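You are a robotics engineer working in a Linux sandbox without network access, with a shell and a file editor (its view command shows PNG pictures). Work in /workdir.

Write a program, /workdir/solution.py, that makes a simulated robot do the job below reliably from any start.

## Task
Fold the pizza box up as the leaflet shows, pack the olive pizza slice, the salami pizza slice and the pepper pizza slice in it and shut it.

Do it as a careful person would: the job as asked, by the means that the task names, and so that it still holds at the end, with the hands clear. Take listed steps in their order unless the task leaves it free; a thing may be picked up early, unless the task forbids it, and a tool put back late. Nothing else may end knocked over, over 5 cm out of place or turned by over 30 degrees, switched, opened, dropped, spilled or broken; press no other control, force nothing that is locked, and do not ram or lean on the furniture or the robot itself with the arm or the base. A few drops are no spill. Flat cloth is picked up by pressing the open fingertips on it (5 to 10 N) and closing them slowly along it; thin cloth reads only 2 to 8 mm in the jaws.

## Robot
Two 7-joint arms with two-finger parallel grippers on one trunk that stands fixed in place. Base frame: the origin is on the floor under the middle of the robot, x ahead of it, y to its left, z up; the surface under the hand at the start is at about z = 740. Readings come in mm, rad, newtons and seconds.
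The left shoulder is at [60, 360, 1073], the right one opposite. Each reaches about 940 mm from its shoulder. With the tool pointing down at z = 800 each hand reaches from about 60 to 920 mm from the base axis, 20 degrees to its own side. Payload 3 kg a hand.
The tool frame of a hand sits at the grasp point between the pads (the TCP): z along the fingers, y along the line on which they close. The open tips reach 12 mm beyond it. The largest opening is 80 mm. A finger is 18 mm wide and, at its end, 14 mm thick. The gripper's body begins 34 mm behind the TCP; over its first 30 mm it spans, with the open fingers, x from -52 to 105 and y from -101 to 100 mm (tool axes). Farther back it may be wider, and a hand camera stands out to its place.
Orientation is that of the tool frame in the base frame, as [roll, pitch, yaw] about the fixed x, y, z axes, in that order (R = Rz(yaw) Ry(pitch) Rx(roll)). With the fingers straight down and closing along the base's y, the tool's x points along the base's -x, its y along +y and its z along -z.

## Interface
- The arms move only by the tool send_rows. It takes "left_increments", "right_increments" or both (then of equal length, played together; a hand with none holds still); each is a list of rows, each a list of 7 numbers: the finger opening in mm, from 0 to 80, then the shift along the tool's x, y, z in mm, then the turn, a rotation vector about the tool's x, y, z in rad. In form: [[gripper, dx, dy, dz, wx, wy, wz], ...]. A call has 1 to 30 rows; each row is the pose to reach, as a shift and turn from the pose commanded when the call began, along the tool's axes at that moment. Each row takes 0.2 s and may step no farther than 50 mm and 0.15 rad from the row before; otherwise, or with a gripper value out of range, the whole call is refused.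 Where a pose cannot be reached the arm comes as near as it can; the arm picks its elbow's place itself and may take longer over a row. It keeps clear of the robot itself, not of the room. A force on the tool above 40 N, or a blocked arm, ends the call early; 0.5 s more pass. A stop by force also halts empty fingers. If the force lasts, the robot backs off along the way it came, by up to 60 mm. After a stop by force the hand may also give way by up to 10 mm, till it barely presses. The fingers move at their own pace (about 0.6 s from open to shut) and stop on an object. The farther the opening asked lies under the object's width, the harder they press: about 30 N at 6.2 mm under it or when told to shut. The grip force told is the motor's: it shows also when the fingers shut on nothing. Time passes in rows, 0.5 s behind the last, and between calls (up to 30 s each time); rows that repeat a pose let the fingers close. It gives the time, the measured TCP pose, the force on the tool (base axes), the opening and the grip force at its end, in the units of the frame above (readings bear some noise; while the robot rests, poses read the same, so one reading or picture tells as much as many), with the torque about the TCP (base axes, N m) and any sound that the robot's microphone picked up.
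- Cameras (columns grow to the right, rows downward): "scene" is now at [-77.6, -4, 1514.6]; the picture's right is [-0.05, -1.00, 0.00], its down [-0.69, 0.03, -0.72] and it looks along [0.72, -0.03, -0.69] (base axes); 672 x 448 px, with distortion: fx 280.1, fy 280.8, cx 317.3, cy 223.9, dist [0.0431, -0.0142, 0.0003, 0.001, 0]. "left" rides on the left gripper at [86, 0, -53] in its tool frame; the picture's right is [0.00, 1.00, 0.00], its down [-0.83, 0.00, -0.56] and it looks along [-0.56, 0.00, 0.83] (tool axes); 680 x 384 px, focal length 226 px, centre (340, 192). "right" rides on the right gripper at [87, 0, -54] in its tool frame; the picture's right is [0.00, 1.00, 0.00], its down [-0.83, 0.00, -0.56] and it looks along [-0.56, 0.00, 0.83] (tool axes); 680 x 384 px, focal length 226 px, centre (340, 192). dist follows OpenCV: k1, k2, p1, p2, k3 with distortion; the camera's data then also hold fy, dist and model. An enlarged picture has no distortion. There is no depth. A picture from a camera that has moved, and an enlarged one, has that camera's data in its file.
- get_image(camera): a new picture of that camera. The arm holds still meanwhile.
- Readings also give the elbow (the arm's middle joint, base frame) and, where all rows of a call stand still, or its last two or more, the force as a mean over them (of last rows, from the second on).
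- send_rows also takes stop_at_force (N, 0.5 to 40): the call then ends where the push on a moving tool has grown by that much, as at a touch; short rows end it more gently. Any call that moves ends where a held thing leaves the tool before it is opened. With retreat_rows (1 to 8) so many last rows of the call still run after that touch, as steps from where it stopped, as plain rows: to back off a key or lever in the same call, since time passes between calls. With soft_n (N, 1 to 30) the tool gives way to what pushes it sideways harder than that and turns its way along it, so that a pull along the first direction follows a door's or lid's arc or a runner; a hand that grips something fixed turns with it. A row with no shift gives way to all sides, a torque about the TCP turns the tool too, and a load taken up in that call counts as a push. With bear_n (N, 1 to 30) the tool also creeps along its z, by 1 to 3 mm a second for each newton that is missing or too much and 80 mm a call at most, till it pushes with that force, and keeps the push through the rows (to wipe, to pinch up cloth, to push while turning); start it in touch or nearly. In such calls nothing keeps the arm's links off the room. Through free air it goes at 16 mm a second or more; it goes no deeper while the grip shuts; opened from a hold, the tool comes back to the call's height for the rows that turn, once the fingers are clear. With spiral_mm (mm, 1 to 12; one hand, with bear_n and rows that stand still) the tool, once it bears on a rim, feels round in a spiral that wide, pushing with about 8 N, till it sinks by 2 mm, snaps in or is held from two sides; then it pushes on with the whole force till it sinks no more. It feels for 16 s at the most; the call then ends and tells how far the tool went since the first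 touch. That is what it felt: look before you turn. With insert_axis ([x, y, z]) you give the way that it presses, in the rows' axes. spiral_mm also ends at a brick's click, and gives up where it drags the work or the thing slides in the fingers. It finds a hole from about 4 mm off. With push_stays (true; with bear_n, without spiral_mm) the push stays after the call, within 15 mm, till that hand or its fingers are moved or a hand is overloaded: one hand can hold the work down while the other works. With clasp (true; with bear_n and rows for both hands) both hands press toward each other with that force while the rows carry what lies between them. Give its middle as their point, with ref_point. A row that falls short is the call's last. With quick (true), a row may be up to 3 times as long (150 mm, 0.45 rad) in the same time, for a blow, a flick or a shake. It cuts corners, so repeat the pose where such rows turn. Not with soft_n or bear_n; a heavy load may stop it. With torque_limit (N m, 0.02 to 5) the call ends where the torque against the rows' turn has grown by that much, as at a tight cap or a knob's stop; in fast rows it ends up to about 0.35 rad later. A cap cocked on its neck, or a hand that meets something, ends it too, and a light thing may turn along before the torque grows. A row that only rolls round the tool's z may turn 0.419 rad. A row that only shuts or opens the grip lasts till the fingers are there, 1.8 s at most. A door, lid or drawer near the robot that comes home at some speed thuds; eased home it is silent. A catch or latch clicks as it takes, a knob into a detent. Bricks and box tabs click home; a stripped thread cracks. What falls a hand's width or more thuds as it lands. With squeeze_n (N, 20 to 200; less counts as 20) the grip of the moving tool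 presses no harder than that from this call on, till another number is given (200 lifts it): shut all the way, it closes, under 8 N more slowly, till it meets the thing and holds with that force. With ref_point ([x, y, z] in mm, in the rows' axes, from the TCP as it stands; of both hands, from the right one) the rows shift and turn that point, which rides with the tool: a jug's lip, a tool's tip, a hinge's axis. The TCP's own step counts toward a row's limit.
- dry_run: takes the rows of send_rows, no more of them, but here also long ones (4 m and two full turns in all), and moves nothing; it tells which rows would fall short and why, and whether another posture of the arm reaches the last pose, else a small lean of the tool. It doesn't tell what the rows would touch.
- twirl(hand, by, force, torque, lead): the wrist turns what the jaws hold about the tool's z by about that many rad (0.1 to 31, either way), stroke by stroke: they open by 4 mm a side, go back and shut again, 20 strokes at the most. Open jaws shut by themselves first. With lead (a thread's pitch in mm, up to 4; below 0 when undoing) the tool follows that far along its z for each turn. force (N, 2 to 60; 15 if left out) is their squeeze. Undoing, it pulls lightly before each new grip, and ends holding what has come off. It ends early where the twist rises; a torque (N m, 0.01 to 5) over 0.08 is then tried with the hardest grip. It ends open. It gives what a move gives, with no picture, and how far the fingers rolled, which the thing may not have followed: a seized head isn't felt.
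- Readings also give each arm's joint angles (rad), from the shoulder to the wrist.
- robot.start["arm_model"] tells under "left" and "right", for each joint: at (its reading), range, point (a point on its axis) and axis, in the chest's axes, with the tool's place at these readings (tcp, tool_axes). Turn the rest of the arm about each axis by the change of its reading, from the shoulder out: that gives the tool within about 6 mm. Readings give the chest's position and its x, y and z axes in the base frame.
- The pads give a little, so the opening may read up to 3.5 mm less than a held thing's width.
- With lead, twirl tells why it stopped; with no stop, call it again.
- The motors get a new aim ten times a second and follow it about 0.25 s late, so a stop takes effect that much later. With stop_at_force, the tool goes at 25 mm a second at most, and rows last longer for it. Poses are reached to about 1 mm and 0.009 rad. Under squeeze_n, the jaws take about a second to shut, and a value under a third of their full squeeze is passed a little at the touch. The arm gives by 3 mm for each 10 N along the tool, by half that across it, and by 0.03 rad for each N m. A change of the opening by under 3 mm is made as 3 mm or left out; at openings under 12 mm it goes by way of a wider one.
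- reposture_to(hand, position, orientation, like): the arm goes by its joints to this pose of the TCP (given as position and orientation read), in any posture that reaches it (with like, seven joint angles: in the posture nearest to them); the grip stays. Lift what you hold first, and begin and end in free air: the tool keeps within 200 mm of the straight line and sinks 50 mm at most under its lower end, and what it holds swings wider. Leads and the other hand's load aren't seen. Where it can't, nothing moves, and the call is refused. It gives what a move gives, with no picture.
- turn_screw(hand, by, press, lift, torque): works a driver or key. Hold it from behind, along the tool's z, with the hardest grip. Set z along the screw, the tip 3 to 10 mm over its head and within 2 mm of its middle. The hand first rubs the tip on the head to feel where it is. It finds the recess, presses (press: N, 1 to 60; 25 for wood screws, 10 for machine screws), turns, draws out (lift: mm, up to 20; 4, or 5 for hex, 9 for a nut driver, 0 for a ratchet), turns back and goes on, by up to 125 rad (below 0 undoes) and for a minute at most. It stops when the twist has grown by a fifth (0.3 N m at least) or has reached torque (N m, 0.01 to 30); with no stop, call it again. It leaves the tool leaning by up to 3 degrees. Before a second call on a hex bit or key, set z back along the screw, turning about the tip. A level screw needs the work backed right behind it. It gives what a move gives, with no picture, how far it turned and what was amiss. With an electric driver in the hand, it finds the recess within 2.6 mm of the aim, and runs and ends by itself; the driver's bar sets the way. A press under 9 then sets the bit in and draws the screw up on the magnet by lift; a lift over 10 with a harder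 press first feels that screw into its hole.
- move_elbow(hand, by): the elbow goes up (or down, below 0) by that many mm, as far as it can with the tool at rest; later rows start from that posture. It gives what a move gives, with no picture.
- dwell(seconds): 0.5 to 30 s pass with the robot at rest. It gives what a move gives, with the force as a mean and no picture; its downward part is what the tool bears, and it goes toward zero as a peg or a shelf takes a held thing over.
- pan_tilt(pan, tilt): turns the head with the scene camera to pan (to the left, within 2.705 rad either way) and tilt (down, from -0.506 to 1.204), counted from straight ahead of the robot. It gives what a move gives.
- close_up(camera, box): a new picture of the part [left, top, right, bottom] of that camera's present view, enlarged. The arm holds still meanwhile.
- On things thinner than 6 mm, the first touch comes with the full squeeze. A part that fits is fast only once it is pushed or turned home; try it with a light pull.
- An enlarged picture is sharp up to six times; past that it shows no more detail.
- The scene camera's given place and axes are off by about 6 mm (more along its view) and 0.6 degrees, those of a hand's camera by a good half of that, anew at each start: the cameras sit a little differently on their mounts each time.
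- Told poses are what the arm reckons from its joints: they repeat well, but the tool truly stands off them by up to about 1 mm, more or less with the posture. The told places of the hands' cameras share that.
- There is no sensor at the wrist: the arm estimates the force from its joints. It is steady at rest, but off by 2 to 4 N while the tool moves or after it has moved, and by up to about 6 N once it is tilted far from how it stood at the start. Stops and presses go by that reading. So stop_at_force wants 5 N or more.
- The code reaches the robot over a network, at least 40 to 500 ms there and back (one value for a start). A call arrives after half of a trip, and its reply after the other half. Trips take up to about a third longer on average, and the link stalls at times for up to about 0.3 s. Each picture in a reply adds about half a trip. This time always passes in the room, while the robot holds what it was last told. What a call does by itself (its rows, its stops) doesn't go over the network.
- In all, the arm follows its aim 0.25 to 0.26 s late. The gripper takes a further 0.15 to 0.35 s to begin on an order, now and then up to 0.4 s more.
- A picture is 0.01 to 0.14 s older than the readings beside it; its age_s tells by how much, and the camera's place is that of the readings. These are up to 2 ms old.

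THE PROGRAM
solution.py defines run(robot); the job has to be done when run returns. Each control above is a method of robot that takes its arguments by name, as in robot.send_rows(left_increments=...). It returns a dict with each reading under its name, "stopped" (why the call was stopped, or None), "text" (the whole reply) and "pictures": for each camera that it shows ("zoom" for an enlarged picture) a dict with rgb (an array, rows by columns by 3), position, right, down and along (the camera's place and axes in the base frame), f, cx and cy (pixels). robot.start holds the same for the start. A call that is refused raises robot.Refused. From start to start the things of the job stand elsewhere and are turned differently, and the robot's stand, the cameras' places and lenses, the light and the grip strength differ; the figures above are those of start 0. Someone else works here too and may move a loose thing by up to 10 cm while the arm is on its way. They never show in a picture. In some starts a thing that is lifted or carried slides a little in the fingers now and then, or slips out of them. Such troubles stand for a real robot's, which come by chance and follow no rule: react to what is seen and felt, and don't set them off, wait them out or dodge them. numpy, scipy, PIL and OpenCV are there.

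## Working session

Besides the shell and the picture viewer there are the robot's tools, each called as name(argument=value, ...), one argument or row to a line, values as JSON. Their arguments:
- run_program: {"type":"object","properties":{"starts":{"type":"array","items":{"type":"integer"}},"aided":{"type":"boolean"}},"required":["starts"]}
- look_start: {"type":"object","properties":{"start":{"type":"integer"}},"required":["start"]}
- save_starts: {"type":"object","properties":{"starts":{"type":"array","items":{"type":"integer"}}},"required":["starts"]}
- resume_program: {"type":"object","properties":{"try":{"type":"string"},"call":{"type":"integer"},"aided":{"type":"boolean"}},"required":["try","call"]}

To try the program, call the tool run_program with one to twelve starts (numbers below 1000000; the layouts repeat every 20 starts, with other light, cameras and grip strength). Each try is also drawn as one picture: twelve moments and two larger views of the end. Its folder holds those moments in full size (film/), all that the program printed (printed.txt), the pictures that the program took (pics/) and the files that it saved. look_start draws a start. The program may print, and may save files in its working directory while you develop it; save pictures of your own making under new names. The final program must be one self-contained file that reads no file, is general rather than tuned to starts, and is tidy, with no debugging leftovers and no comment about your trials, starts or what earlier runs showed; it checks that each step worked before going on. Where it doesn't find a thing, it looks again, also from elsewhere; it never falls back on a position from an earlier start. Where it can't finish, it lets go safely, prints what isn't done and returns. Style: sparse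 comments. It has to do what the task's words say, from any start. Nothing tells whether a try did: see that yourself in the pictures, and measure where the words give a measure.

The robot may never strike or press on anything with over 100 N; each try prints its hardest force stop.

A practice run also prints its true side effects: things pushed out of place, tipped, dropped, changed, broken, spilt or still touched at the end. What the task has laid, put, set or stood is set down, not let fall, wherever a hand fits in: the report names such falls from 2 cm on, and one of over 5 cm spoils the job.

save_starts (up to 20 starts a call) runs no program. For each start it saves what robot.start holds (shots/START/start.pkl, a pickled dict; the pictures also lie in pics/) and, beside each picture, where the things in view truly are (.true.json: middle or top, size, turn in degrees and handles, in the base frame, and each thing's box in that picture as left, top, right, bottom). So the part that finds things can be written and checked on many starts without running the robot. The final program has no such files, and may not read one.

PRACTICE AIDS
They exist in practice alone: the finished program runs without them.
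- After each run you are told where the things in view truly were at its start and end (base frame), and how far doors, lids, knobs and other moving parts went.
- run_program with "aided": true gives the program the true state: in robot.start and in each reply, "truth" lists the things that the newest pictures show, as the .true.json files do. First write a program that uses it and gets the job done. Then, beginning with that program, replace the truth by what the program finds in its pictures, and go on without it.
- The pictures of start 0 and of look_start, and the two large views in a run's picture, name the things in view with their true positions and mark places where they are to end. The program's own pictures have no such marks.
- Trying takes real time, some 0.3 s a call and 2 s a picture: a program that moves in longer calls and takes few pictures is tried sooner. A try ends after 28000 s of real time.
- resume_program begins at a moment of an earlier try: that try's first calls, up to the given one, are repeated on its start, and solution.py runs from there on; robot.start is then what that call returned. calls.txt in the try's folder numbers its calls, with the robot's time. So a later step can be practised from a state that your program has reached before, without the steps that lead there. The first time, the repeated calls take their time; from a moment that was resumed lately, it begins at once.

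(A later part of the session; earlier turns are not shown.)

run_program(
  starts=[20818,21919,23000,24101,25202,26303],
)

```text
start 20818: the program ran to its end; ended at 573 s after 250 calls; force stops 0; side effects: none; picture: runs/088_start20818/film.png
truly, at the start (base frame, mm): pizza box middle [661.0, -192.0, 741.0], turned -180.0 degrees; olive pizza slice middle [841.0, 194.0, 753.0], turned 99.0 degrees; pizza box inside top [661.0, -194.0, 743.0], turned -180.0 degrees; salami pizza slice middle [759.0, 176.0, 753.0], turned 102.0 degrees; pepper pizza slice middle [677.0, 158.0, 753.0], turned 105.0 degrees; pizza box right back ear middle [534.0, -324.0, 741.0], turned to 0.0 degrees (shut 90.0, open 0.0); pizza box right side middle [533.0, -192.0, 741.0], turned to 0.0 degrees (shut 90.0, open 0.0); pizza box back wall middle [661.0, -324.0, 741.0], turned to -0.0 degrees (shut 90.0, open 0.0); pizza box right lid wing middle [543.0, -455.0, 741.0], turned to 0.0 degrees (shut 90.0, open 0.0); pizza box lid middle [661.0, -451.0, 741.0], turned to 0.0 degrees (shut 90.0, open 0.0); pizza box right front ear middle [534.0, -60.0, 741.0], turned to -0.0 degrees (shut 90.0, open 0.0); pizza box left back ear middle [788.0, -324.0, 741.0], turned to 0.0 degrees (shut 90.0, open 0.0); pizza box left side middle [788.0, -192.0, 741.0], turned to 0.0 degrees (shut 90.0, open 0.0); pizza box front wall middle [661.0, -60.0, 741.0], turned to -0.0 degrees (shut 90.0, open 0.0); pizza tray middle [759.0, 176.0, 745.0], turned 102.0 degrees; pizza box wall top middle [661.0, -31.0, 741.0], turned to -0.0 degrees (shut 90.0, open 0.0)
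truly, at the end (base frame, mm): pizza box middle [691.0, -49.0, 741.0], turned 91.0 degrees; olive pizza slice middle [633.0, -48.0, 752.0], turned 91.0 degrees; salami pizza slice middle [724.0, -90.0, 752.0], turned -180.0 degrees; pepper pizza slice middle [724.0, -9.0, 752.0], turned -180.0 degrees; pizza box right back ear middle [587.0, 24.0, 767.0], turned to 90.0 degrees (shut 90.0, open 0.0); tea towel middle [382.0, 700.0, 853.0], its own corners [[496.0, 867.0, 851.0], [491.0, 865.0, 853.0], [492.0, 858.0, 854.0], [492.0, 854.0, 856.0]], 26% lying open; pizza tray middle [759.0, 176.0, 745.0], turned 102.0 degrees
truly, parts that move: pizza box right back ear turns from 90 (shut) to 0 (open) degrees: 0 at the start, 0 to 150.8 on the way, 90 at the end; pizza box right side turns from 90 (shut) to 0 (open) degrees: 0 at the start, 0 to 89.8 on the way, 89.2 at the end; pizza box back wall turns from 90 (shut) to 0 (open) degrees: -0 at the start, -3.7 to 90.2 on the way, 90.2 at the end; pizza box right lid wing turns from 90 (shut) to 0 (open) degrees: 0 at the start, 0 to 94.5 on the way, 87.8 at the end; pizza box lid turns from 90 (shut) to 0 (open) degrees: 0 at the start, -2 to 89.7 on the way, 89.7 at the end; pizza box right front ear turns from 90 (shut) to 0 (open) degrees: -0 at the start, -0.4 to 146.1 on the way, 89.6 at the end; pizza box left back ear turns from 90 (shut) to 0 (open) degrees: 0 at the start, -31.8 to 151.4 on the way, 90 at the end; pizza box left side turns from 90 (shut) to 0 (open) degrees: 0 at the start, 0 to 149.7 on the way, 89.2 at the end
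The box is folded, packed and shut.

start 21919: the program ran to its end; ended at 626 s after 275 calls; force stops 0; side effects: none; picture: runs/088_start21919/film.png
truly, at the start (base frame, mm): pizza box middle [646.0, -117.0, 741.0], turned 171.0 degrees; olive pizza slice middle [773.0, 328.0, 753.0], turned 120.0 degrees; pizza box inside top [646.0, -118.0, 743.0], turned 171.0 degrees; salami pizza slice middle [703.0, 282.0, 753.0], turned 123.0 degrees; pepper pizza slice middle [633.0, 235.0, 753.0], turned 126.0 degrees; pizza box left side middle [771.0, -137.0, 741.0], turned to 0.0 degrees (shut 90.0, open 0.0); pizza box back wall middle [624.0, -247.0, 741.0], turned to -0.0 degrees (shut 90.0, open 0.0); pizza box front wall middle [667.0, 14.0, 741.0], turned to -0.0 degrees (shut 90.0, open 0.0); pizza box right side middle [520.0, -96.0, 741.0], turned to -0.0 degrees (shut 90.0, open 0.0); pizza box wall top middle [672.0, 42.0, 741.0], turned to -0.0 degrees (shut 90.0, open 0.0); pizza box left back ear middle [750.0, -267.0, 741.0], turned to 0.0 degrees (shut 90.0, open 0.0); pizza box left front ear middle [793.0, -7.0, 741.0], turned to -0.0 degrees (shut 90.0, open 0.0); pizza box right back ear middle [499.0, -226.0, 741.0], turned to 0.0 degrees (shut 90.0, open 0.0); pizza box inner wall middle [677.0, 70.0, 741.0], turned to 0.0 degrees (shut 90.0, open 0.0); pizza box right front ear middle [542.0, 35.0, 741.0], turned to -0.0 degrees (shut 90.0, open 0.0); pizza box lid middle [604.0, -372.0, 741.0], turned to 0.0 degrees (shut 90.0, open 0.0)
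truly, at the end (base frame, mm): pizza box middle [689.0, -45.0, 741.0], turned 90.0 degrees; olive pizza slice middle [629.0, -47.0, 752.0], turned 90.0 degrees; salami pizza slice middle [721.0, -86.0, 752.0], turned -180.0 degrees; pepper pizza slice middle [722.0, -6.0, 752.0], turned -180.0 degrees; pizza tray middle [703.0, 282.0, 745.0], turned 123.0 degrees; pizza box right back ear middle [585.0, 28.0, 767.0], turned to 90.0 degrees (shut 90.0, open 0.0)
truly, parts that move: pizza box left side turns from 90 (shut) to 0 (open) degrees: 0 at the start, 0 to 150 on the way, 89.2 at the end; pizza box back wall turns from 90 (shut) to 0 (open) degrees: -0 at the start, -4 to 90.5 on the way, 90.5 at the end; pizza box front wall turns from 90 (shut) to 0 (open) degrees: -0 at the start, -1.3 to 90.8 on the way, 89.4 at the end; pizza box right side turns from 90 (shut) to 0 (open) degrees: -0 at the start, -0 to 90.1 on the way, 89.2 at the end; pizza box wall top turns from 90 (shut) to 0 (open) degrees: -0 at the start, -0 to 97 on the way, 88.1 at the end; pizza box left back ear turns from 90 (shut) to 0 (open) degrees: 0 at the start, -33 to 151 on the way, 90 at the end; pizza box left front ear turns from 90 (shut) to 0 (open) degrees: -0 at the start, -32.6 to 146 on the way, 89.6 at the end; pizza box right back ear turns from 90 (shut) to 0 (open) degrees: 0 at the start, 0 to 150.9 on the way, 90 at the end
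pack: a slice has slipped out of the fingers
The box is folded, packed and shut.

start 23000: the program ran to its end; ended at 574 s after 254 calls; force stops 0; side effects: none; picture: runs/088_start23000/film.png
truly, at the start (base frame, mm): pizza box middle [696.0, -176.0, 741.0], turned -169.0 degrees; olive pizza slice middle [666.0, 205.0, 753.0], turned -103.0 degrees; pizza box inside top [697.0, -178.0, 743.0], turned -169.0 degrees; salami pizza slice middle [748.0, 191.0, 753.0], turned -100.0 degrees; pepper pizza slice middle [831.0, 177.0, 753.0], turned -97.0 degrees; pizza box right back ear middle [596.0, -330.0, 741.0], turned to 0.0 degrees (shut 90.0, open 0.0); pizza box right side middle [572.0, -200.0, 741.0], turned to 0.0 degrees (shut 90.0, open 0.0); pizza box back wall middle [721.0, -306.0, 741.0], turned to -0.0 degrees (shut 90.0, open 0.0); pizza box right lid wing middle [630.0, -456.0, 741.0], turned to 0.0 degrees (shut 90.0, open 0.0); pizza box right front ear middle [547.0, -70.0, 741.0], turned to -0.0 degrees (shut 90.0, open 0.0); pizza box lid middle [745.0, -431.0, 741.0], turned to 0.0 degrees (shut 90.0, open 0.0); pizza box front wall middle [672.0, -46.0, 741.0], turned to -0.0 degrees (shut 90.0, open 0.0); pizza box left back ear middle [846.0, -282.0, 741.0], turned to 0.0 degrees (shut 90.0, open 0.0); pizza box left side middle [821.0, -152.0, 741.0], turned to 0.0 degrees (shut 90.0, open 0.0); pizza box wall top middle [666.0, -18.0, 741.0], turned to -0.0 degrees (shut 90.0, open 0.0); pizza box inner wall middle [661.0, 10.0, 741.0], turned to 0.0 degrees (shut 90.0, open 0.0)
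truly, at the end (base frame, mm): pizza box middle [690.0, -43.0, 741.0], turned 90.0 degrees; olive pizza slice middle [631.0, -44.0, 752.0], turned -90.0 degrees; salami pizza slice middle [725.0, -83.0, 752.0], turned 0.0 degrees; pepper pizza slice middle [722.0, -4.0, 752.0], turned 0.0 degrees; pizza box right back ear middle [587.0, 30.0, 767.0], turned to 90.0 degrees (shut 90.0, open 0.0); tea towel middle [382.0, 700.0, 853.0], its own corners [[496.0, 867.0, 851.0], [491.0, 865.0, 853.0], [493.0, 858.0, 854.0], [492.0, 853.0, 856.0]], 26% lying open; pizza tray middle [748.0, 191.0, 745.0], turned -100.0 degrees; pizza box right lid wing middle [689.0, 55.0, 772.0], turned to 87.8 degrees (shut 90.0, open 0.0)
truly, parts that move: pizza box right back ear turns from 90 (shut) to 0 (open) degrees: 0 at the start, 0 to 150.7 on the way, 90 at the end; pizza box right side turns from 90 (shut) to 0 (open) degrees: 0 at the start, 0 to 89.6 on the way, 89.2 at the end; pizza box back wall turns from 90 (shut) to 0 (open) degrees: -0 at the start, -3.8 to 90.5 on the way, 90.5 at the end; pizza box right lid wing turns from 90 (shut) to 0 (open) degrees: 0 at the start, 0 to 93.9 on the way, 87.8 at the end; pizza box right front ear turns from 90 (shut) to 0 (open) degrees: -0 at the start, -0.5 to 146.3 on the way, 89.6 at the end; pizza box lid turns from 90 (shut) to 0 (open) degrees: 0 at the start, -2 to 89.5 on the way, 89.5 at the end; pizza box front wall turns from 90 (shut) to 0 (open) degrees: -0 at the start, -1.4 to 91 on the way, 89.4 at the end; pizza box left back ear turns from 90 (shut) to 0 (open) degrees: 0 at the start, -32.1 to 151.6 on the way, 90 at the end
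The box is folded, packed and shut.

start 24101: the program ran to its end; ended at 618 s after 275 calls; force stops 0; side effects: none; picture: runs/088_start24101/film.png
truly, at the start (base frame, mm): pizza box middle [719.0, -122.0, 741.0], turned -176.0 degrees; olive pizza slice middle [859.0, 281.0, 753.0], turned 123.0 degrees; pizza box inside top [719.0, -124.0, 743.0], turned -176.0 degrees; salami pizza slice middle [791.0, 232.0, 753.0], turned 126.0 degrees; pepper pizza slice middle [723.0, 183.0, 753.0], turned 129.0 degrees; pizza box right side middle [592.0, -131.0, 741.0], turned to 0.0 degrees (shut 90.0, open 0.0); pizza box back wall middle [728.0, -254.0, 741.0], turned to -0.0 degrees (shut 90.0, open 0.0); pizza box right back ear middle [601.0, -262.0, 741.0], turned to 0.0 degrees (shut 90.0, open 0.0); pizza box front wall middle [710.0, 10.0, 741.0], turned to -0.0 degrees (shut 90.0, open 0.0); pizza box right front ear middle [583.0, 2.0, 741.0], turned to -0.0 degrees (shut 90.0, open 0.0); pizza tray middle [791.0, 232.0, 745.0], turned 126.0 degrees; pizza box left side middle [846.0, -113.0, 741.0], turned to 0.0 degrees (shut 90.0, open 0.0); pizza box wall top middle [708.0, 39.0, 741.0], turned to -0.0 degrees (shut 90.0, open 0.0); pizza box left back ear middle [855.0, -245.0, 741.0], turned to 0.0 degrees (shut 90.0, open 0.0); pizza box inner wall middle [706.0, 67.0, 741.0], turned to 0.0 degrees (shut 90.0, open 0.0); pizza box lid middle [737.0, -381.0, 741.0], turned to 0.0 degrees (shut 90.0, open 0.0)
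truly, at the end (base frame, mm): pizza box middle [695.0, -48.0, 741.0], turned 90.0 degrees; olive pizza slice middle [638.0, -45.0, 752.0], turned 90.0 degrees; salami pizza slice middle [727.0, -89.0, 752.0], turned 180.0 degrees; pepper pizza slice middle [727.0, -10.0, 752.0], turned 180.0 degrees; pizza box right back ear middle [591.0, 25.0, 767.0], turned to 90.0 degrees (shut 90.0, open 0.0); tea towel middle [382.0, 700.0, 853.0], its own corners [[496.0, 867.0, 851.0], [491.0, 865.0, 853.0], [493.0, 858.0, 854.0], [492.0, 853.0, 856.0]], 26% lying open
truly, parts that move: pizza box right side turns from 90 (shut) to 0 (open) degrees: 0 at the start, 0 to 89.9 on the way, 89.2 at the end; pizza box back wall turns from 90 (shut) to 0 (open) degrees: -0 at the start, -3.6 to 90.5 on the way, 90.5 at the end; pizza box right back ear turns from 90 (shut) to 0 (open) degrees: 0 at the start, 0 to 150.9 on the way, 90 at the end; pizza box front wall turns from 90 (shut) to 0 (open) degrees: -0 at the start, -0 to 91.2 on the way, 89.5 at the end; pizza box right front ear turns from 90 (shut) to 0 (open) degrees: -0 at the start, -0.5 to 146 on the way, 89.6 at the end; pizza box left side turns from 90 (shut) to 0 (open) degrees: 0 at the start, 0 to 150.1 on the way, 89.2 at the end; pizza box wall top turns from 90 (shut) to 0 (open) degrees: -0 at the start, -0 to 95.7 on the way, 85.4 at the end; pizza box left back ear turns from 90 (shut) to 0 (open) degrees: 0 at the start, -33.1 to 149.7 on the way, 90 at the end
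The box is folded, packed and shut.

start 25202: the program ran to its end; ended at 608 s after 268 calls; force stops 0; side effects: none; picture: runs/088_start25202/film.png
truly, at the start (base frame, mm): pizza box middle [661.0, -41.0, 741.0], turned 162.0 degrees; olive pizza slice middle [870.0, 467.0, 753.0], turned 146.0 degrees; pizza box inside top [661.0, -43.0, 743.0], turned 162.0 degrees; salami pizza slice middle [826.0, 395.0, 753.0], turned 149.0 degrees; pepper pizza slice middle [782.0, 323.0, 753.0], turned 152.0 degrees; pizza box right front ear middle [582.0, 124.0, 741.0], turned to -0.0 degrees (shut 90.0, open 0.0); pizza tray middle [826.0, 395.0, 745.0], turned 149.0 degrees; pizza box inner wall middle [720.0, 139.0, 741.0], turned to 0.0 degrees (shut 90.0, open 0.0); pizza box right back ear middle [500.0, -127.0, 741.0], turned to 0.0 degrees (shut 90.0, open 0.0); pizza box right side middle [540.0, -2.0, 741.0], turned to 0.0 degrees (shut 90.0, open 0.0); pizza box wall top middle [711.0, 112.0, 741.0], turned to -0.0 degrees (shut 90.0, open 0.0); pizza box front wall middle [702.0, 84.0, 741.0], turned to -0.0 degrees (shut 90.0, open 0.0); pizza box right lid wing middle [468.0, -255.0, 741.0], turned to 0.0 degrees (shut 90.0, open 0.0); pizza box back wall middle [620.0, -167.0, 741.0], turned to -0.0 degrees (shut 90.0, open 0.0); pizza box lid middle [581.0, -288.0, 741.0], turned to -0.0 degrees (shut 90.0, open 0.0)
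truly, at the end (base frame, mm): pizza box middle [691.0, -47.0, 741.0], turned 90.0 degrees; olive pizza slice middle [632.0, -42.0, 752.0], turned 90.0 degrees; salami pizza slice middle [724.0, -88.0, 752.0], turned -180.0 degrees; pepper pizza slice middle [722.0, -9.0, 752.0], turned -180.0 degrees; pizza box right back ear middle [588.0, 26.0, 767.0], turned to 90.0 degrees (shut 90.0, open 0.0)
truly, parts that move: pizza box right front ear turns from 90 (shut) to 0 (open) degrees: -0 at the start, -0.7 to 145.8 on the way, 89.6 at the end; pizza box inner wall turns from 90 (shut) to 0 (open) degrees: 0 at the start, 0 to 104 on the way, 92.4 at the end; pizza box right back ear turns from 90 (shut) to 0 (open) degrees: 0 at the start, 0 to 151 on the way, 90 at the end; pizza box right side turns from 90 (shut) to 0 (open) degrees: 0 at the start, 0 to 90 on the way, 89.2 at the end; pizza box wall top turns from 90 (shut) to 0 (open) degrees: -0 at the start, -0 to 96.4 on the way, 86.7 at the end; pizza box front wall turns from 90 (shut) to 0 (open) degrees: -0 at the start, -0.3 to 90.8 on the way, 89.4 at the end; pizza box right lid wing turns from 90 (shut) to 0 (open) degrees: 0 at the start, 0 to 94.3 on the way, 87.8 at the end; pizza box back wall turns from 90 (shut) to 0 (open) degrees: -0 at the start, -3.9 to 90.5 on the way, 90.5 at the end
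The box is folded, packed and shut.

start 26303: the program ran to its end; ended at 585 s after 263 calls; force stops 0; side effects: none; picture: runs/088_start26303/film.png
truly, at the start (base frame, mm): pizza box middle [677.0, 13.0, 741.0], turned 164.0 degrees; olive pizza slice middle [768.0, 315.0, 753.0], turned 67.0 degrees; pizza box inside top [676.0, 11.0, 743.0], turned 164.0 degrees; salami pizza slice middle [689.0, 343.0, 753.0], turned 70.0 degrees; pepper pizza slice middle [609.0, 371.0, 753.0], turned 73.0 degrees; pizza box right back ear middle [518.0, -79.0, 741.0], turned to 0.0 degrees (shut 90.0, open 0.0); pizza box right side middle [554.0, 48.0, 741.0], turned to 0.0 degrees (shut 90.0, open 0.0); pizza box right lid wing middle [491.0, -207.0, 741.0], turned to 0.0 degrees (shut 90.0, open 0.0); pizza tray middle [689.0, 343.0, 745.0], turned 70.0 degrees; pizza box back wall middle [640.0, -114.0, 741.0], turned to -0.0 degrees (shut 90.0, open 0.0); pizza box lid middle [604.0, -236.0, 741.0], turned to 0.0 degrees (shut 90.0, open 0.0); pizza box right front ear middle [591.0, 175.0, 741.0], turned to -0.0 degrees (shut 90.0, open 0.0); pizza box front wall middle [713.0, 140.0, 741.0], turned to -0.0 degrees (shut 90.0, open 0.0); pizza box left back ear middle [762.0, -149.0, 741.0], turned to 0.0 degrees (shut 90.0, open 0.0); pizza box inner wall middle [729.0, 195.0, 741.0], turned to 0.0 degrees (shut 90.0, open 0.0); pizza box left side middle [799.0, -23.0, 741.0], turned to 0.0 degrees (shut 90.0, open 0.0)
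truly, at the end (base frame, mm): pizza box middle [689.0, -45.0, 741.0], turned 90.0 degrees; olive pizza slice middle [631.0, -46.0, 752.0], turned 90.0 degrees; salami pizza slice middle [721.0, -86.0, 752.0], turned -180.0 degrees; pepper pizza slice middle [721.0, -6.0, 752.0], turned -180.0 degrees; pizza tray middle [689.0, 343.0, 745.0], turned 70.0 degrees; pizza box right back ear middle [586.0, 28.0, 767.0], turned to 90.0 degrees (shut 90.0, open 0.0)
truly, parts that move: pizza box right back ear turns from 90 (shut) to 0 (open) degrees: 0 at the start, 0 to 150.9 on the way, 90 at the end; pizza box right side turns from 90 (shut) to 0 (open) degrees: 0 at the start, 0 to 89.8 on the way, 89.2 at the end; pizza box right lid wing turns from 90 (shut) to 0 (open) degrees: 0 at the start, 0 to 95.6 on the way, 87.8 at the end; pizza box back wall turns from 90 (shut) to 0 (open) degrees: -0 at the start, -3.7 to 90.4 on the way, 90.4 at the end; pizza box lid turns from 90 (shut) to 0 (open) degrees: 0 at the start, -2.1 to 89.7 on the way, 89.7 at the end; pizza box right front ear turns from 90 (shut) to 0 (open) degrees: -0 at the start, -0.6 to 146.1 on the way, 89.6 at the end; pizza box front wall turns from 90 (shut) to 0 (open) degrees: -0 at the start, -0.8 to 91.1 on the way, 89.4 at the end; pizza box left back ear turns from 90 (shut) to 0 (open) degrees: 0 at the start, -33.2 to 150.8 on the way, 90 at the end
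The box is folded, packed and shut.
```

```bash
cd /workdir && md5sum solution.py bak/final088.py && wc solution.py && ls
```

```text
0692e1f95045da76c824d27257727daa  solution.py
0692e1f95045da76c824d27257727daa  bak/final088.py
 1425  8826 69675 solution.py
__pycache__
bak
dev
lay.py
m.png
m0.png
m18.png
m2.png
pics
runs
shots
solution.py
src
start0
```

```bash
cd /workdir && ls runs | tail -12 && ls runs/$(ls runs | tail -1)
```

```text
086_start15313
086_start16414
086_start17515
086_start18616
086_start19717
087_start14212
088_start20818
088_start21919
088_start23000
088_start24101
088_start25202
088_start26303
calls.txt
film
film.png
pics
printed.txt
solution.py
```

View /workdir/runs/088_start24101/film.png

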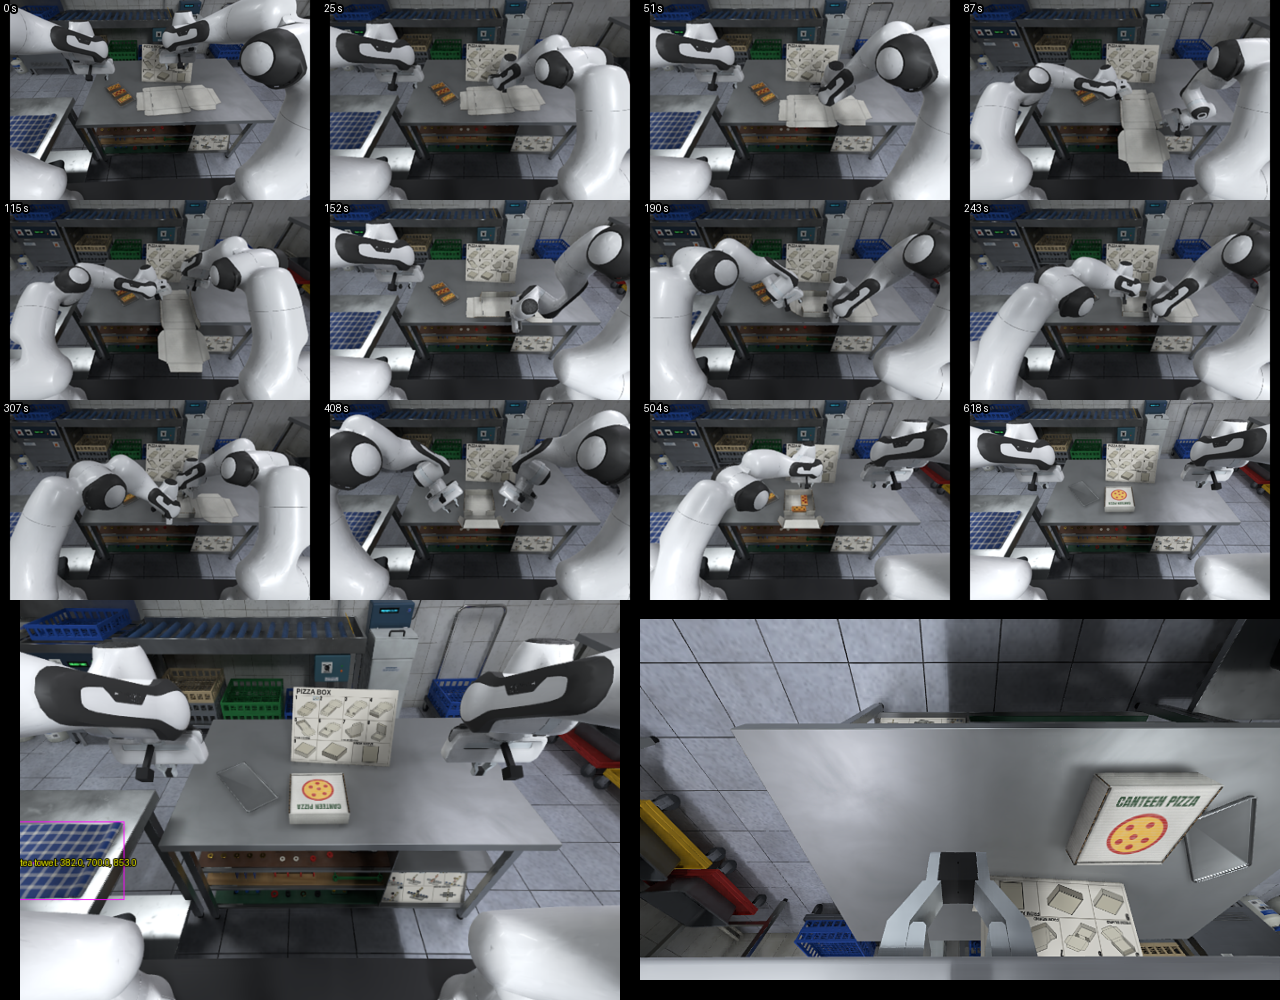

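View /workdir/runs/088_start25202/film.png

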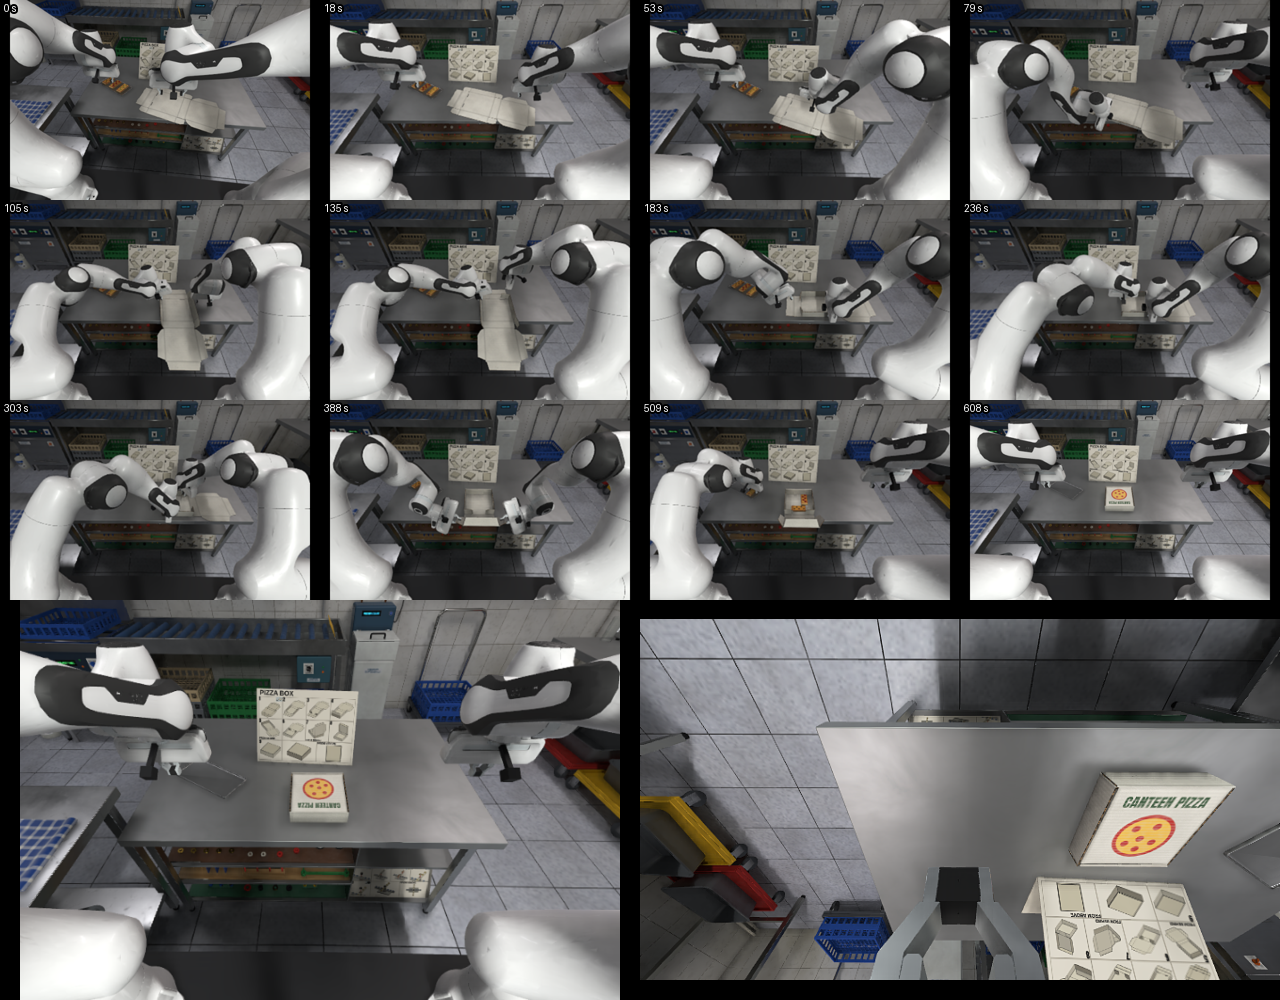

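run_program(
  starts=[27404,28505,29606,30707,31808,32909],
)

```text
start 27404: the program ran to its end; ended at 657 s after 248 calls; force stops 0; side effects: none; picture: runs/089_start27404/film.png
truly, at the start (base frame, mm): pizza box middle [702.0, -37.0, 741.0], turned 172.0 degrees; olive pizza slice middle [778.0, 302.0, 753.0], turned 3.0 degrees; pizza box inside top [702.0, -39.0, 743.0], turned 172.0 degrees; salami pizza slice middle [769.0, 385.0, 753.0], turned 6.0 degrees; pepper pizza slice middle [760.0, 469.0, 753.0], turned 9.0 degrees; pizza box back wall middle [683.0, -168.0, 741.0], turned to -0.0 degrees (shut 90.0, open 0.0); pizza box right back ear middle [557.0, -149.0, 741.0], turned to 0.0 degrees (shut 90.0, open 0.0); tea towel middle [432.0, 850.0, 853.0], its own corners [[546.0, 1017.0, 851.0], [541.0, 1015.0, 853.0], [542.0, 1008.0, 854.0], [542.0, 1004.0, 856.0]], 26% lying open; pizza box right side middle [576.0, -19.0, 741.0], turned to 0.0 degrees (shut 90.0, open 0.0); pizza box lid middle [665.0, -293.0, 741.0], turned to 0.0 degrees (shut 90.0, open 0.0); pizza box right lid wing middle [548.0, -280.0, 741.0], turned to 0.0 degrees (shut 90.0, open 0.0); pizza box left back ear middle [809.0, -185.0, 741.0], turned to 0.0 degrees (shut 90.0, open 0.0); pizza box left side middle [828.0, -55.0, 741.0], turned to 0.0 degrees (shut 90.0, open 0.0); pizza box left lid wing middle [780.0, -314.0, 741.0], turned to 0.0 degrees (shut 90.0, open 0.0); pizza box front wall middle [721.0, 94.0, 741.0], turned to -0.0 degrees (shut 90.0, open 0.0); pizza box right front ear middle [595.0, 112.0, 741.0], turned to -0.0 degrees (shut 90.0, open 0.0)
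truly, at the end (base frame, mm): pizza box middle [708.0, -45.0, 741.0], turned 90.0 degrees; olive pizza slice middle [647.0, -48.0, 752.0], turned -90.0 degrees; salami pizza slice middle [742.0, -86.0, 752.0], turned 0.0 degrees; pepper pizza slice middle [739.0, -6.0, 752.0], turned 0.0 degrees; pizza tray middle [769.0, 385.0, 745.0], turned 6.0 degrees; pizza box right back ear middle [605.0, 29.0, 767.0], turned to 90.0 degrees (shut 90.0, open 0.0)
truly, parts that move: pizza box back wall turns from 90 (shut) to 0 (open) degrees: -0 at the start, -3.7 to 90.5 on the way, 90.5 at the end; pizza box right back ear turns from 90 (shut) to 0 (open) degrees: 0 at the start, -0.1 to 151.1 on the way, 90 at the end; pizza box right side turns from 90 (shut) to 0 (open) degrees: 0 at the start, 0 to 89.9 on the way, 89.2 at the end; pizza box lid turns from 90 (shut) to 0 (open) degrees: 0 at the start, -2.3 to 89.6 on the way, 89.6 at the end; pizza box right lid wing turns from 90 (shut) to 0 (open) degrees: 0 at the start, 0 to 94.4 on the way, 87.8 at the end; pizza box left back ear turns from 90 (shut) to 0 (open) degrees: 0 at the start, -32.8 to 151.3 on the way, 90 at the end; pizza box left side turns from 90 (shut) to 0 (open) degrees: 0 at the start, 0 to 149.9 on the way, 89.2 at the end; pizza box left lid wing turns from 90 (shut) to 0 (open) degrees: 0 at the start, 0 to 95 on the way, 87.8 at the end
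The box is folded, packed and shut.

start 28505: the program ran to its end; ended at 454 s after 145 calls; force stops 2, the hardest at 49 N; side effects: none; picture: runs/089_start28505/film.png
truly, at the start (base frame, mm): pizza box middle [653.0, 34.0, 741.0], turned -174.0 degrees; olive pizza slice middle [787.0, 383.0, 753.0], turned -137.0 degrees; pizza box inside top [654.0, 33.0, 743.0], turned -174.0 degrees; salami pizza slice middle [848.0, 325.0, 753.0], turned -134.0 degrees; pepper pizza slice middle [908.0, 267.0, 753.0], turned -131.0 degrees; pizza box back wall middle [667.0, -97.0, 741.0], turned to -0.0 degrees (shut 90.0, open 0.0); pizza box right back ear middle [541.0, -110.0, 741.0], turned to 0.0 degrees (shut 90.0, open 0.0); pizza box lid middle [680.0, -223.0, 741.0], turned to 0.0 degrees (shut 90.0, open 0.0); pizza box right lid wing middle [564.0, -239.0, 741.0], turned to 0.0 degrees (shut 90.0, open 0.0); pizza box left back ear middle [793.0, -84.0, 741.0], turned to 0.0 degrees (shut 90.0, open 0.0); pizza box right side middle [527.0, 21.0, 741.0], turned to 0.0 degrees (shut 90.0, open 0.0); pizza box left lid wing middle [797.0, -215.0, 741.0], turned to 0.0 degrees (shut 90.0, open 0.0); pizza box right front ear middle [513.0, 153.0, 741.0], turned to -0.0 degrees (shut 90.0, open 0.0); pizza box left side middle [780.0, 48.0, 741.0], turned to 0.0 degrees (shut 90.0, open 0.0); pizza box lid flap middle [693.0, -345.0, 741.0], turned to 0.0 degrees (shut 90.0, open 0.0); pizza box inner wall middle [634.0, 223.0, 741.0], turned to 0.0 degrees (shut 90.0, open 0.0)
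truly, at the end (base frame, mm): pizza box middle [697.0, -171.0, 742.0], turned 179.0 degrees; olive pizza slice middle [787.0, 383.0, 753.0], turned -137.0 degrees; pizza box inside top [697.0, -173.0, 743.0], turned 179.0 degrees; salami pizza slice middle [848.0, 325.0, 753.0], turned -134.0 degrees; pepper pizza slice middle [908.0, 267.0, 753.0], turned -131.0 degrees; pizza box right lid wing middle [575.0, -432.0, 742.0], turned to 0.8 degrees (shut 90.0, open 0.0); pizza box right back ear middle [594.0, -302.0, 767.0], turned to 0.0 degrees (shut 90.0, open 0.0); pizza box lid middle [692.0, -431.0, 741.0], turned to 0.0 degrees (shut 90.0, open 0.0); pizza box back wall middle [694.0, -304.0, 742.0], turned to -0.0 degrees (shut 90.0, open 0.0); pizza box right side middle [596.0, -170.0, 767.0], turned to 91.5 degrees (shut 90.0, open 0.0); pizza box lid flap middle [691.0, -553.0, 742.0], turned to 0.0 degrees (shut 90.0, open 0.0)
truly, parts that move: pizza box back wall turns from 90 (shut) to 0 (open) degrees: -0 at the start, -4 to 0.4 on the way, -0 at the end; pizza box right back ear turns from 90 (shut) to 0 (open) degrees: 0 at the start, 0 to 0 on the way, 0 at the end; pizza box lid turns from 90 (shut) to 0 (open) degrees: 0 at the start, -2.2 to 0.4 on the way, 0 at the end; pizza box right lid wing turns from 90 (shut) to 0 (open) degrees: 0 at the start, 0 to 0.8 on the way, 0.8 at the end; pizza box left back ear turns from 90 (shut) to 0 (open) degrees: 0 at the start, -32.1 to 0 on the way, -13.2 at the end; pizza box right side turns from 90 (shut) to 0 (open) degrees: 0 at the start, 0 to 91.5 on the way, 91.5 at the end; pizza box left lid wing turns from 90 (shut) to 0 (open) degrees: 0 at the start, 0 to 0.3 on the way, 0.3 at the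 end; pizza box right front ear turns from 90 (shut) to 0 (open) degrees: -0 at the start, -0.8 to 145.8 on the way, 89.6 at the end
roll_front: a pose is out of reach
roll_front: stopped in row 6 (right hand): the force on the tool passed its limit at 49 N (the readings are from after the stop); the commanded pose is now the measured one
roll_front: the card is not between the fingers
roll_front: the card is not between the fingers
roll_front: stopped in row 5 (right hand): the force on the tool passed its limit at 45 N (the readings are from after the stop); the commanded pose is now the measured one
roll_front: the card is not between the fingers
Not done: roll and lock the inner wall, fold the back ears in, raise the back wall and lid, fold the flap, fold the wings, pack the slices, lead the wings in, shut the lid

start 29606: the program ran to its end; ended at 725 s after 262 calls; force stops 0; side effects: none; picture: runs/089_start29606/film.png
truly, at the start (base frame, mm): pizza box middle [692.0, -152.0, 741.0], turned 162.0 degrees; olive pizza slice middle [685.0, 318.0, 753.0], turned 177.0 degrees; pizza box inside top [692.0, -153.0, 743.0], turned 162.0 degrees; salami pizza slice middle [684.0, 234.0, 753.0], turned 180.0 degrees; pepper pizza slice middle [684.0, 150.0, 753.0], turned -177.0 degrees; pizza box right back ear middle [532.0, -239.0, 741.0], turned to 0.0 degrees (shut 90.0, open 0.0); pizza box right side middle [571.0, -113.0, 741.0], turned to 0.0 degrees (shut 90.0, open 0.0); pizza box back wall middle [652.0, -278.0, 741.0], turned to -0.0 degrees (shut 90.0, open 0.0); pizza tray middle [684.0, 234.0, 745.0], turned 180.0 degrees; pizza box right lid wing middle [501.0, -367.0, 741.0], turned to 0.0 degrees (shut 90.0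, open 0.0); pizza box lid middle [614.0, -399.0, 741.0], turned to 0.0 degrees (shut 90.0, open 0.0); pizza box left back ear middle [774.0, -316.0, 741.0], turned to 0.0 degrees (shut 90.0, open 0.0); pizza box right front ear middle [612.0, 13.0, 741.0], turned to -0.0 degrees (shut 90.0, open 0.0); pizza box left side middle [814.0, -190.0, 741.0], turned to 0.0 degrees (shut 90.0, open 0.0); pizza box front wall middle [733.0, -26.0, 741.0], turned to -0.0 degrees (shut 90.0, open 0.0); pizza box wall top middle [741.0, 2.0, 741.0], turned to -0.0 degrees (shut 90.0, open 0.0)
truly, at the end (base frame, mm): pizza box middle [695.0, -46.0, 741.0], turned 90.0 degrees; olive pizza slice middle [637.0, -47.0, 752.0], turned 90.0 degrees; salami pizza slice middle [727.0, -86.0, 752.0], turned -180.0 degrees; pepper pizza slice middle [729.0, -6.0, 752.0], turned -180.0 degrees; pizza tray middle [684.0, 234.0, 745.0], turned 180.0 degrees; pizza box right back ear middle [591.0, 27.0, 767.0], turned to 90.0 degrees (shut 90.0, open 0.0); tea towel middle [382.0, 700.0, 853.0], its own corners [[496.0, 867.0, 851.0], [491.0, 865.0, 853.0], [493.0, 858.0, 854.0], [492.0, 853.0, 856.0]], 26% lying open
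truly, parts that move: pizza box right back ear turns from 90 (shut) to 0 (open) degrees: 0 at the start, -0.1 to 150.9 on the way, 90 at the end; pizza box right side turns from 90 (shut) to 0 (open) degrees: 0 at the start, 0 to 89.6 on the way, 89.2 at the end; pizza box back wall turns from 90 (shut) to 0 (open) degrees: -0 at the start, -3.7 to 90.5 on the way, 90.5 at the end; pizza box right lid wing turns from 90 (shut) to 0 (open) degrees: 0 at the start, 0 to 94.2 on the way, 87.8 at the end; pizza box lid turns from 90 (shut) to 0 (open) degrees: 0 at the start, -2 to 89.6 on the way, 89.6 at the end; pizza box left back ear turns from 90 (shut) to 0 (open) degrees: 0 at the start, -35.2 to 151.3 on the way, 90 at the end; pizza box right front ear turns from 90 (shut) to 0 (open) degrees: -0 at the start, -0.5 to 145.7 on the way, 89.6 at the end; pizza box left side turns from 90 (shut) to 0 (open) degrees: 0 at the start, 0 to 150.5 on the way, 89.2 at the end
The box is folded, packed and shut.

start 30707: the program ran to its end; ended at 510 s after 231 calls; force stops 0; side effects: pizza box on the floor; picture: runs/089_start30707/film.png
truly, at the start (base frame, mm): pizza box middle [659.0, -110.0, 741.0], turned -162.0 degrees; olive pizza slice middle [881.0, 267.0, 753.0], turned 119.0 degrees; pizza box inside top [659.0, -112.0, 743.0], turned -162.0 degrees; salami pizza slice middle [810.0, 222.0, 753.0], turned 122.0 degrees; pepper pizza slice middle [739.0, 177.0, 753.0], turned 125.0 degrees; pizza box back wall middle [700.0, -236.0, 741.0], turned to -0.0 degrees (shut 90.0, open 0.0); pizza box right back ear middle [580.0, -275.0, 741.0], turned to 0.0 degrees (shut 90.0, open 0.0); pizza box right side middle [538.0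, -150.0, 741.0], turned to 0.0 degrees (shut 90.0, open 0.0); pizza box left back ear middle [821.0, -195.0, 741.0], turned to 0.0 degrees (shut 90.0, open 0.0); pizza box lid middle [740.0, -356.0, 741.0], turned to 0.0 degrees (shut 90.0, open 0.0); pizza box left side middle [779.0, -70.0, 741.0], turned to 0.0 degrees (shut 90.0, open 0.0); pizza box right lid wing middle [630.0, -397.0, 741.0], turned to 0.0 degrees (shut 90.0, open 0.0); pizza box left lid wing middle [853.0, -323.0, 741.0], turned to 0.0 degrees (shut 90.0, open 0.0); pizza box front wall middle [617.0, 15.0, 741.0], turned to -0.0 degrees (shut 90.0, open 0.0); pizza box inner wall middle [599.0, 70.0, 741.0], turned to 0.0 degrees (shut 90.0, open 0.0); pizza box right front ear middle [496.0, -25.0, 741.0], turned to -0.0 degrees (shut 90.0, open 0.0)
truly, at the end (base frame, mm): pizza box middle [483.0, -361.0, 1.0], turned 9.0 degrees; olive pizza slice middle [882.0, 267.0, 753.0], turned 120.0 degrees; pizza box inside top [483.0, -359.0, 3.0], turned 9.0 degrees; salami pizza slice middle [810.0, 222.0, 753.0], turned 122.0 degrees; pepper pizza slice middle [739.0, 178.0, 753.0], turned 125.0 degrees; tea towel middle [382.0, 700.0, 853.0], its own corners [[496.0, 867.0, 851.0], [491.0, 865.0, 853.0], [493.0, 858.0, 854.0], [492.0, 853.0, 856.0]], 26% lying open
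truly, parts that move: pizza box back wall turns from 90 (shut) to 0 (open) degrees: -0 at the start, -3.6 to 28.8 on the way, 25.6 at the end; pizza box right back ear turns from 90 (shut) to 0 (open) degrees: 0 at the start, 0 to 150.7 on the way, 89.1 at the end; pizza box right side turns from 90 (shut) to 0 (open) degrees: 0 at the start, 0 to 89.8 on the way, 89 at the end; pizza box left back ear turns from 90 (shut) to 0 (open) degrees: 0 at the start, -32.7 to 151.7 on the way, 89.7 at the end; pizza box lid turns from 90 (shut) to 0 (open) degrees: 0 at the start, -2 to 41 on the way, 12.9 at the end; pizza box left side turns from 90 (shut) to 0 (open) degrees: 0 at the start, 0 to 149.9 on the way, 89 at the end; pizza box right lid wing turns from 90 (shut) to 0 (open) degrees: 0 at the start, 0 to 52.7 on the way, 51.7 at the end; pizza box left lid wing turns from 90 (shut) to 0 (open) degrees: 0 at the start, 0 to 53.9 on the way, 51.9 at the end
pack: the box is not seen as it should be
pack: the box is not seen as it should be
pack: the box is not seen as it should be
pack: the box is not seen as it should be
pack: the box is not seen as it should be
pack: the box is not seen as it should be
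Not done: pack the slices, lead the wings in, shut the lid

start 31808: the program ran to its end; ended at 566 s after 240 calls; force stops 0; side effects: none; picture: runs/089_start31808/film.png
truly, at the start (base frame, mm): pizza box middle [622.0, -97.0, 741.0], turned -179.0 degrees; olive pizza slice middle [824.0, 226.0, 753.0], turned 82.0 degrees; pizza box inside top [622.0, -99.0, 743.0], turned -179.0 degrees; salami pizza slice middle [740.0, 233.0, 753.0], turned 85.0 degrees; pepper pizza slice middle [656.0, 240.0, 753.0], turned 88.0 degrees; pizza box back wall middle [623.0, -230.0, 741.0], turned to -0.0 degrees (shut 90.0, open 0.0); pizza box right back ear middle [496.0, -230.0, 741.0], turned to 0.0 degrees (shut 90.0, open 0.0); pizza box right side middle [495.0, -99.0, 741.0], turned to -0.0 degrees (shut 90.0, open 0.0); pizza box inner wall middle [621.0, 92.0, 741.0], turned to 0.0 degrees (shut 90.0, open 0.0); pizza box left back ear middle [750.0, -228.0, 741.0], turned to 0.0 degrees (shut 90.0, open 0.0); pizza box left side middle [749.0, -96.0, 741.0], turned to 0.0 degrees (shut 90.0, open 0.0); pizza box wall top middle [621.0, 64.0, 741.0], turned to -0.0 degrees (shut 90.0, open 0.0); pizza tray middle [740.0, 233.0, 745.0], turned 85.0 degrees; pizza box lid middle [625.0, -357.0, 741.0], turned to 0.0 degrees (shut 90.0, open 0.0); pizza box right front ear middle [494.0, 34.0, 741.0], turned to -0.0 degrees (shut 90.0, open 0.0); pizza box front wall middle [621.0, 35.0, 741.0], turned to -0.0 degrees (shut 90.0, open 0.0)
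truly, at the end (base frame, mm): pizza box middle [686.0, -45.0, 741.0], turned 90.0 degrees; olive pizza slice middle [627.0, -48.0, 752.0], turned 90.0 degrees; salami pizza slice middle [719.0, -86.0, 752.0], turned -180.0 degrees; pepper pizza slice middle [719.0, -5.0, 752.0], turned -180.0 degrees; pizza tray middle [740.0, 233.0, 745.0], turned 85.0 degrees; pizza box right back ear middle [582.0, 27.0, 767.0], turned to 90.0 degrees (shut 90.0, open 0.0); pizza box right lid wing middle [684.0, 52.0, 772.0], turned to 87.8 degrees (shut 90.0, open 0.0); pizza box left lid wing middle [685.0, -143.0, 772.0], turned to 87.8 degrees (shut 90.0, open 0.0)
truly, parts that move: pizza box back wall turns from 90 (shut) to 0 (open) degrees: -0 at the start, -3.9 to 90.5 on the way, 90.5 at the end; pizza box right back ear turns from 90 (shut) to 0 (open) degrees: 0 at the start, 0 to 151.1 on the way, 90 at the end; pizza box right side turns from 90 (shut) to 0 (open) degrees: -0 at the start, -0 to 90.1 on the way, 89.2 at the end; pizza box inner wall turns from 90 (shut) to 0 (open) degrees: 0 at the start, 0 to 103.4 on the way, 90.1 at the end; pizza box left back ear turns from 90 (shut) to 0 (open) degrees: 0 at the start, -32.9 to 151.1 on the way, 90 at the end; pizza box left side turns from 90 (shut) to 0 (open) degrees: 0 at the start, 0 to 149.9 on the way, 89.2 at the end; pizza box wall top turns from 90 (shut) to 0 (open) degrees: -0 at the start, -0 to 96.9 on the way, 89.1 at the end; pizza box lid turns from 90 (shut) to 0 (open) degrees: 0 at the start, -2 to 89.7 on the way, 89.7 at the end
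The box is folded, packed and shut.

start 32909: the program ran to its end; ended at 575 s after 262 calls; force stops 0; side effects: none; picture: runs/089_start32909/film.png
truly, at the start (base frame, mm): pizza box middle [663.0, -140.0, 741.0], turned 162.0 degrees; olive pizza slice middle [806.0, 185.0, 753.0], turned 94.0 degrees; pizza box inside top [662.0, -142.0, 743.0], turned 162.0 degrees; salami pizza slice middle [723.0, 176.0, 753.0], turned 97.0 degrees; pepper pizza slice middle [639.0, 166.0, 753.0], turned 100.0 degrees; pizza box back wall middle [623.0, -266.0, 741.0], turned to -0.0 degrees (shut 90.0, open 0.0); pizza box right back ear middle [502.0, -228.0, 741.0], turned to 0.0 degrees (shut 90.0, open 0.0); pizza box lid middle [585.0, -388.0, 741.0], turned to 0.0 degrees (shut 90.0, open 0.0); pizza box right lid wing middle [472.0, -356.0, 741.0], turned to 0.0 degrees (shut 90.0, open 0.0); pizza box left back ear middle [744.0, -304.0, 741.0], turned to 0.0 degrees (shut 90.0, open 0.0); pizza box right side middle [541.0, -102.0, 741.0], turned to 0.0 degrees (shut 90.0, open 0.0); pizza box left lid wing middle [695.0, -426.0, 741.0], turned to 0.0 degrees (shut 90.0, open 0.0); pizza box right front ear middle [581.0, 24.0, 741.0], turned to -0.0 degrees (shut 90.0, open 0.0); pizza tray middle [723.0, 176.0, 745.0], turned 97.0 degrees; pizza box left side middle [784.0, -179.0, 741.0], turned to 0.0 degrees (shut 90.0, open 0.0); pizza box lid flap middle [548.0, -504.0, 741.0], turned to 0.0 degrees (shut 90.0, open 0.0)
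truly, at the end (base frame, mm): pizza box middle [695.0, -49.0, 741.0], turned 91.0 degrees; olive pizza slice middle [638.0, -51.0, 752.0], turned 91.0 degrees; salami pizza slice middle [729.0, -91.0, 752.0], turned -179.0 degrees; pepper pizza slice middle [727.0, -11.0, 752.0], turned -179.0 degrees; pizza tray middle [722.0, 176.0, 745.0], turned 96.0 degrees; tea towel middle [382.0, 700.0, 853.0], its own corners [[496.0, 867.0, 851.0], [491.0, 865.0, 853.0], [493.0, 858.0, 854.0], [492.0, 853.0, 856.0]], 26% lying open; pizza box right back ear middle [591.0, 22.0, 767.0], turned to 90.0 degrees (shut 90.0, open 0.0)
truly, parts that move: pizza box back wall turns from 90 (shut) to 0 (open) degrees: -0 at the start, -3.6 to 90.5 on the way, 90.5 at the end; pizza box right back ear turns from 90 (shut) to 0 (open) degrees: 0 at the start, 0 to 150.9 on the way, 90 at the end; pizza box lid turns from 90 (shut) to 0 (open) degrees: 0 at the start, -2 to 89.6 on the way, 89.6 at the end; pizza box right lid wing turns from 90 (shut) to 0 (open) degrees: 0 at the start, 0 to 94.7 on the way, 87.8 at the end; pizza box left back ear turns from 90 (shut) to 0 (open) degrees: 0 at the start, -32.7 to 151.2 on the way, 90 at the end; pizza box right side turns from 90 (shut) to 0 (open) degrees: 0 at the start, 0 to 90.1 on the way, 89.2 at the end; pizza box left lid wing turns from 90 (shut) to 0 (open) degrees: 0 at the start, 0 to 92.8 on the way, 87.8 at the end; pizza box right front ear turns from 90 (shut) to 0 (open) degrees: -0 at the start, -0.4 to 146.3 on the way, 89.6 at the end
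The box is folded, packed and shut.
```

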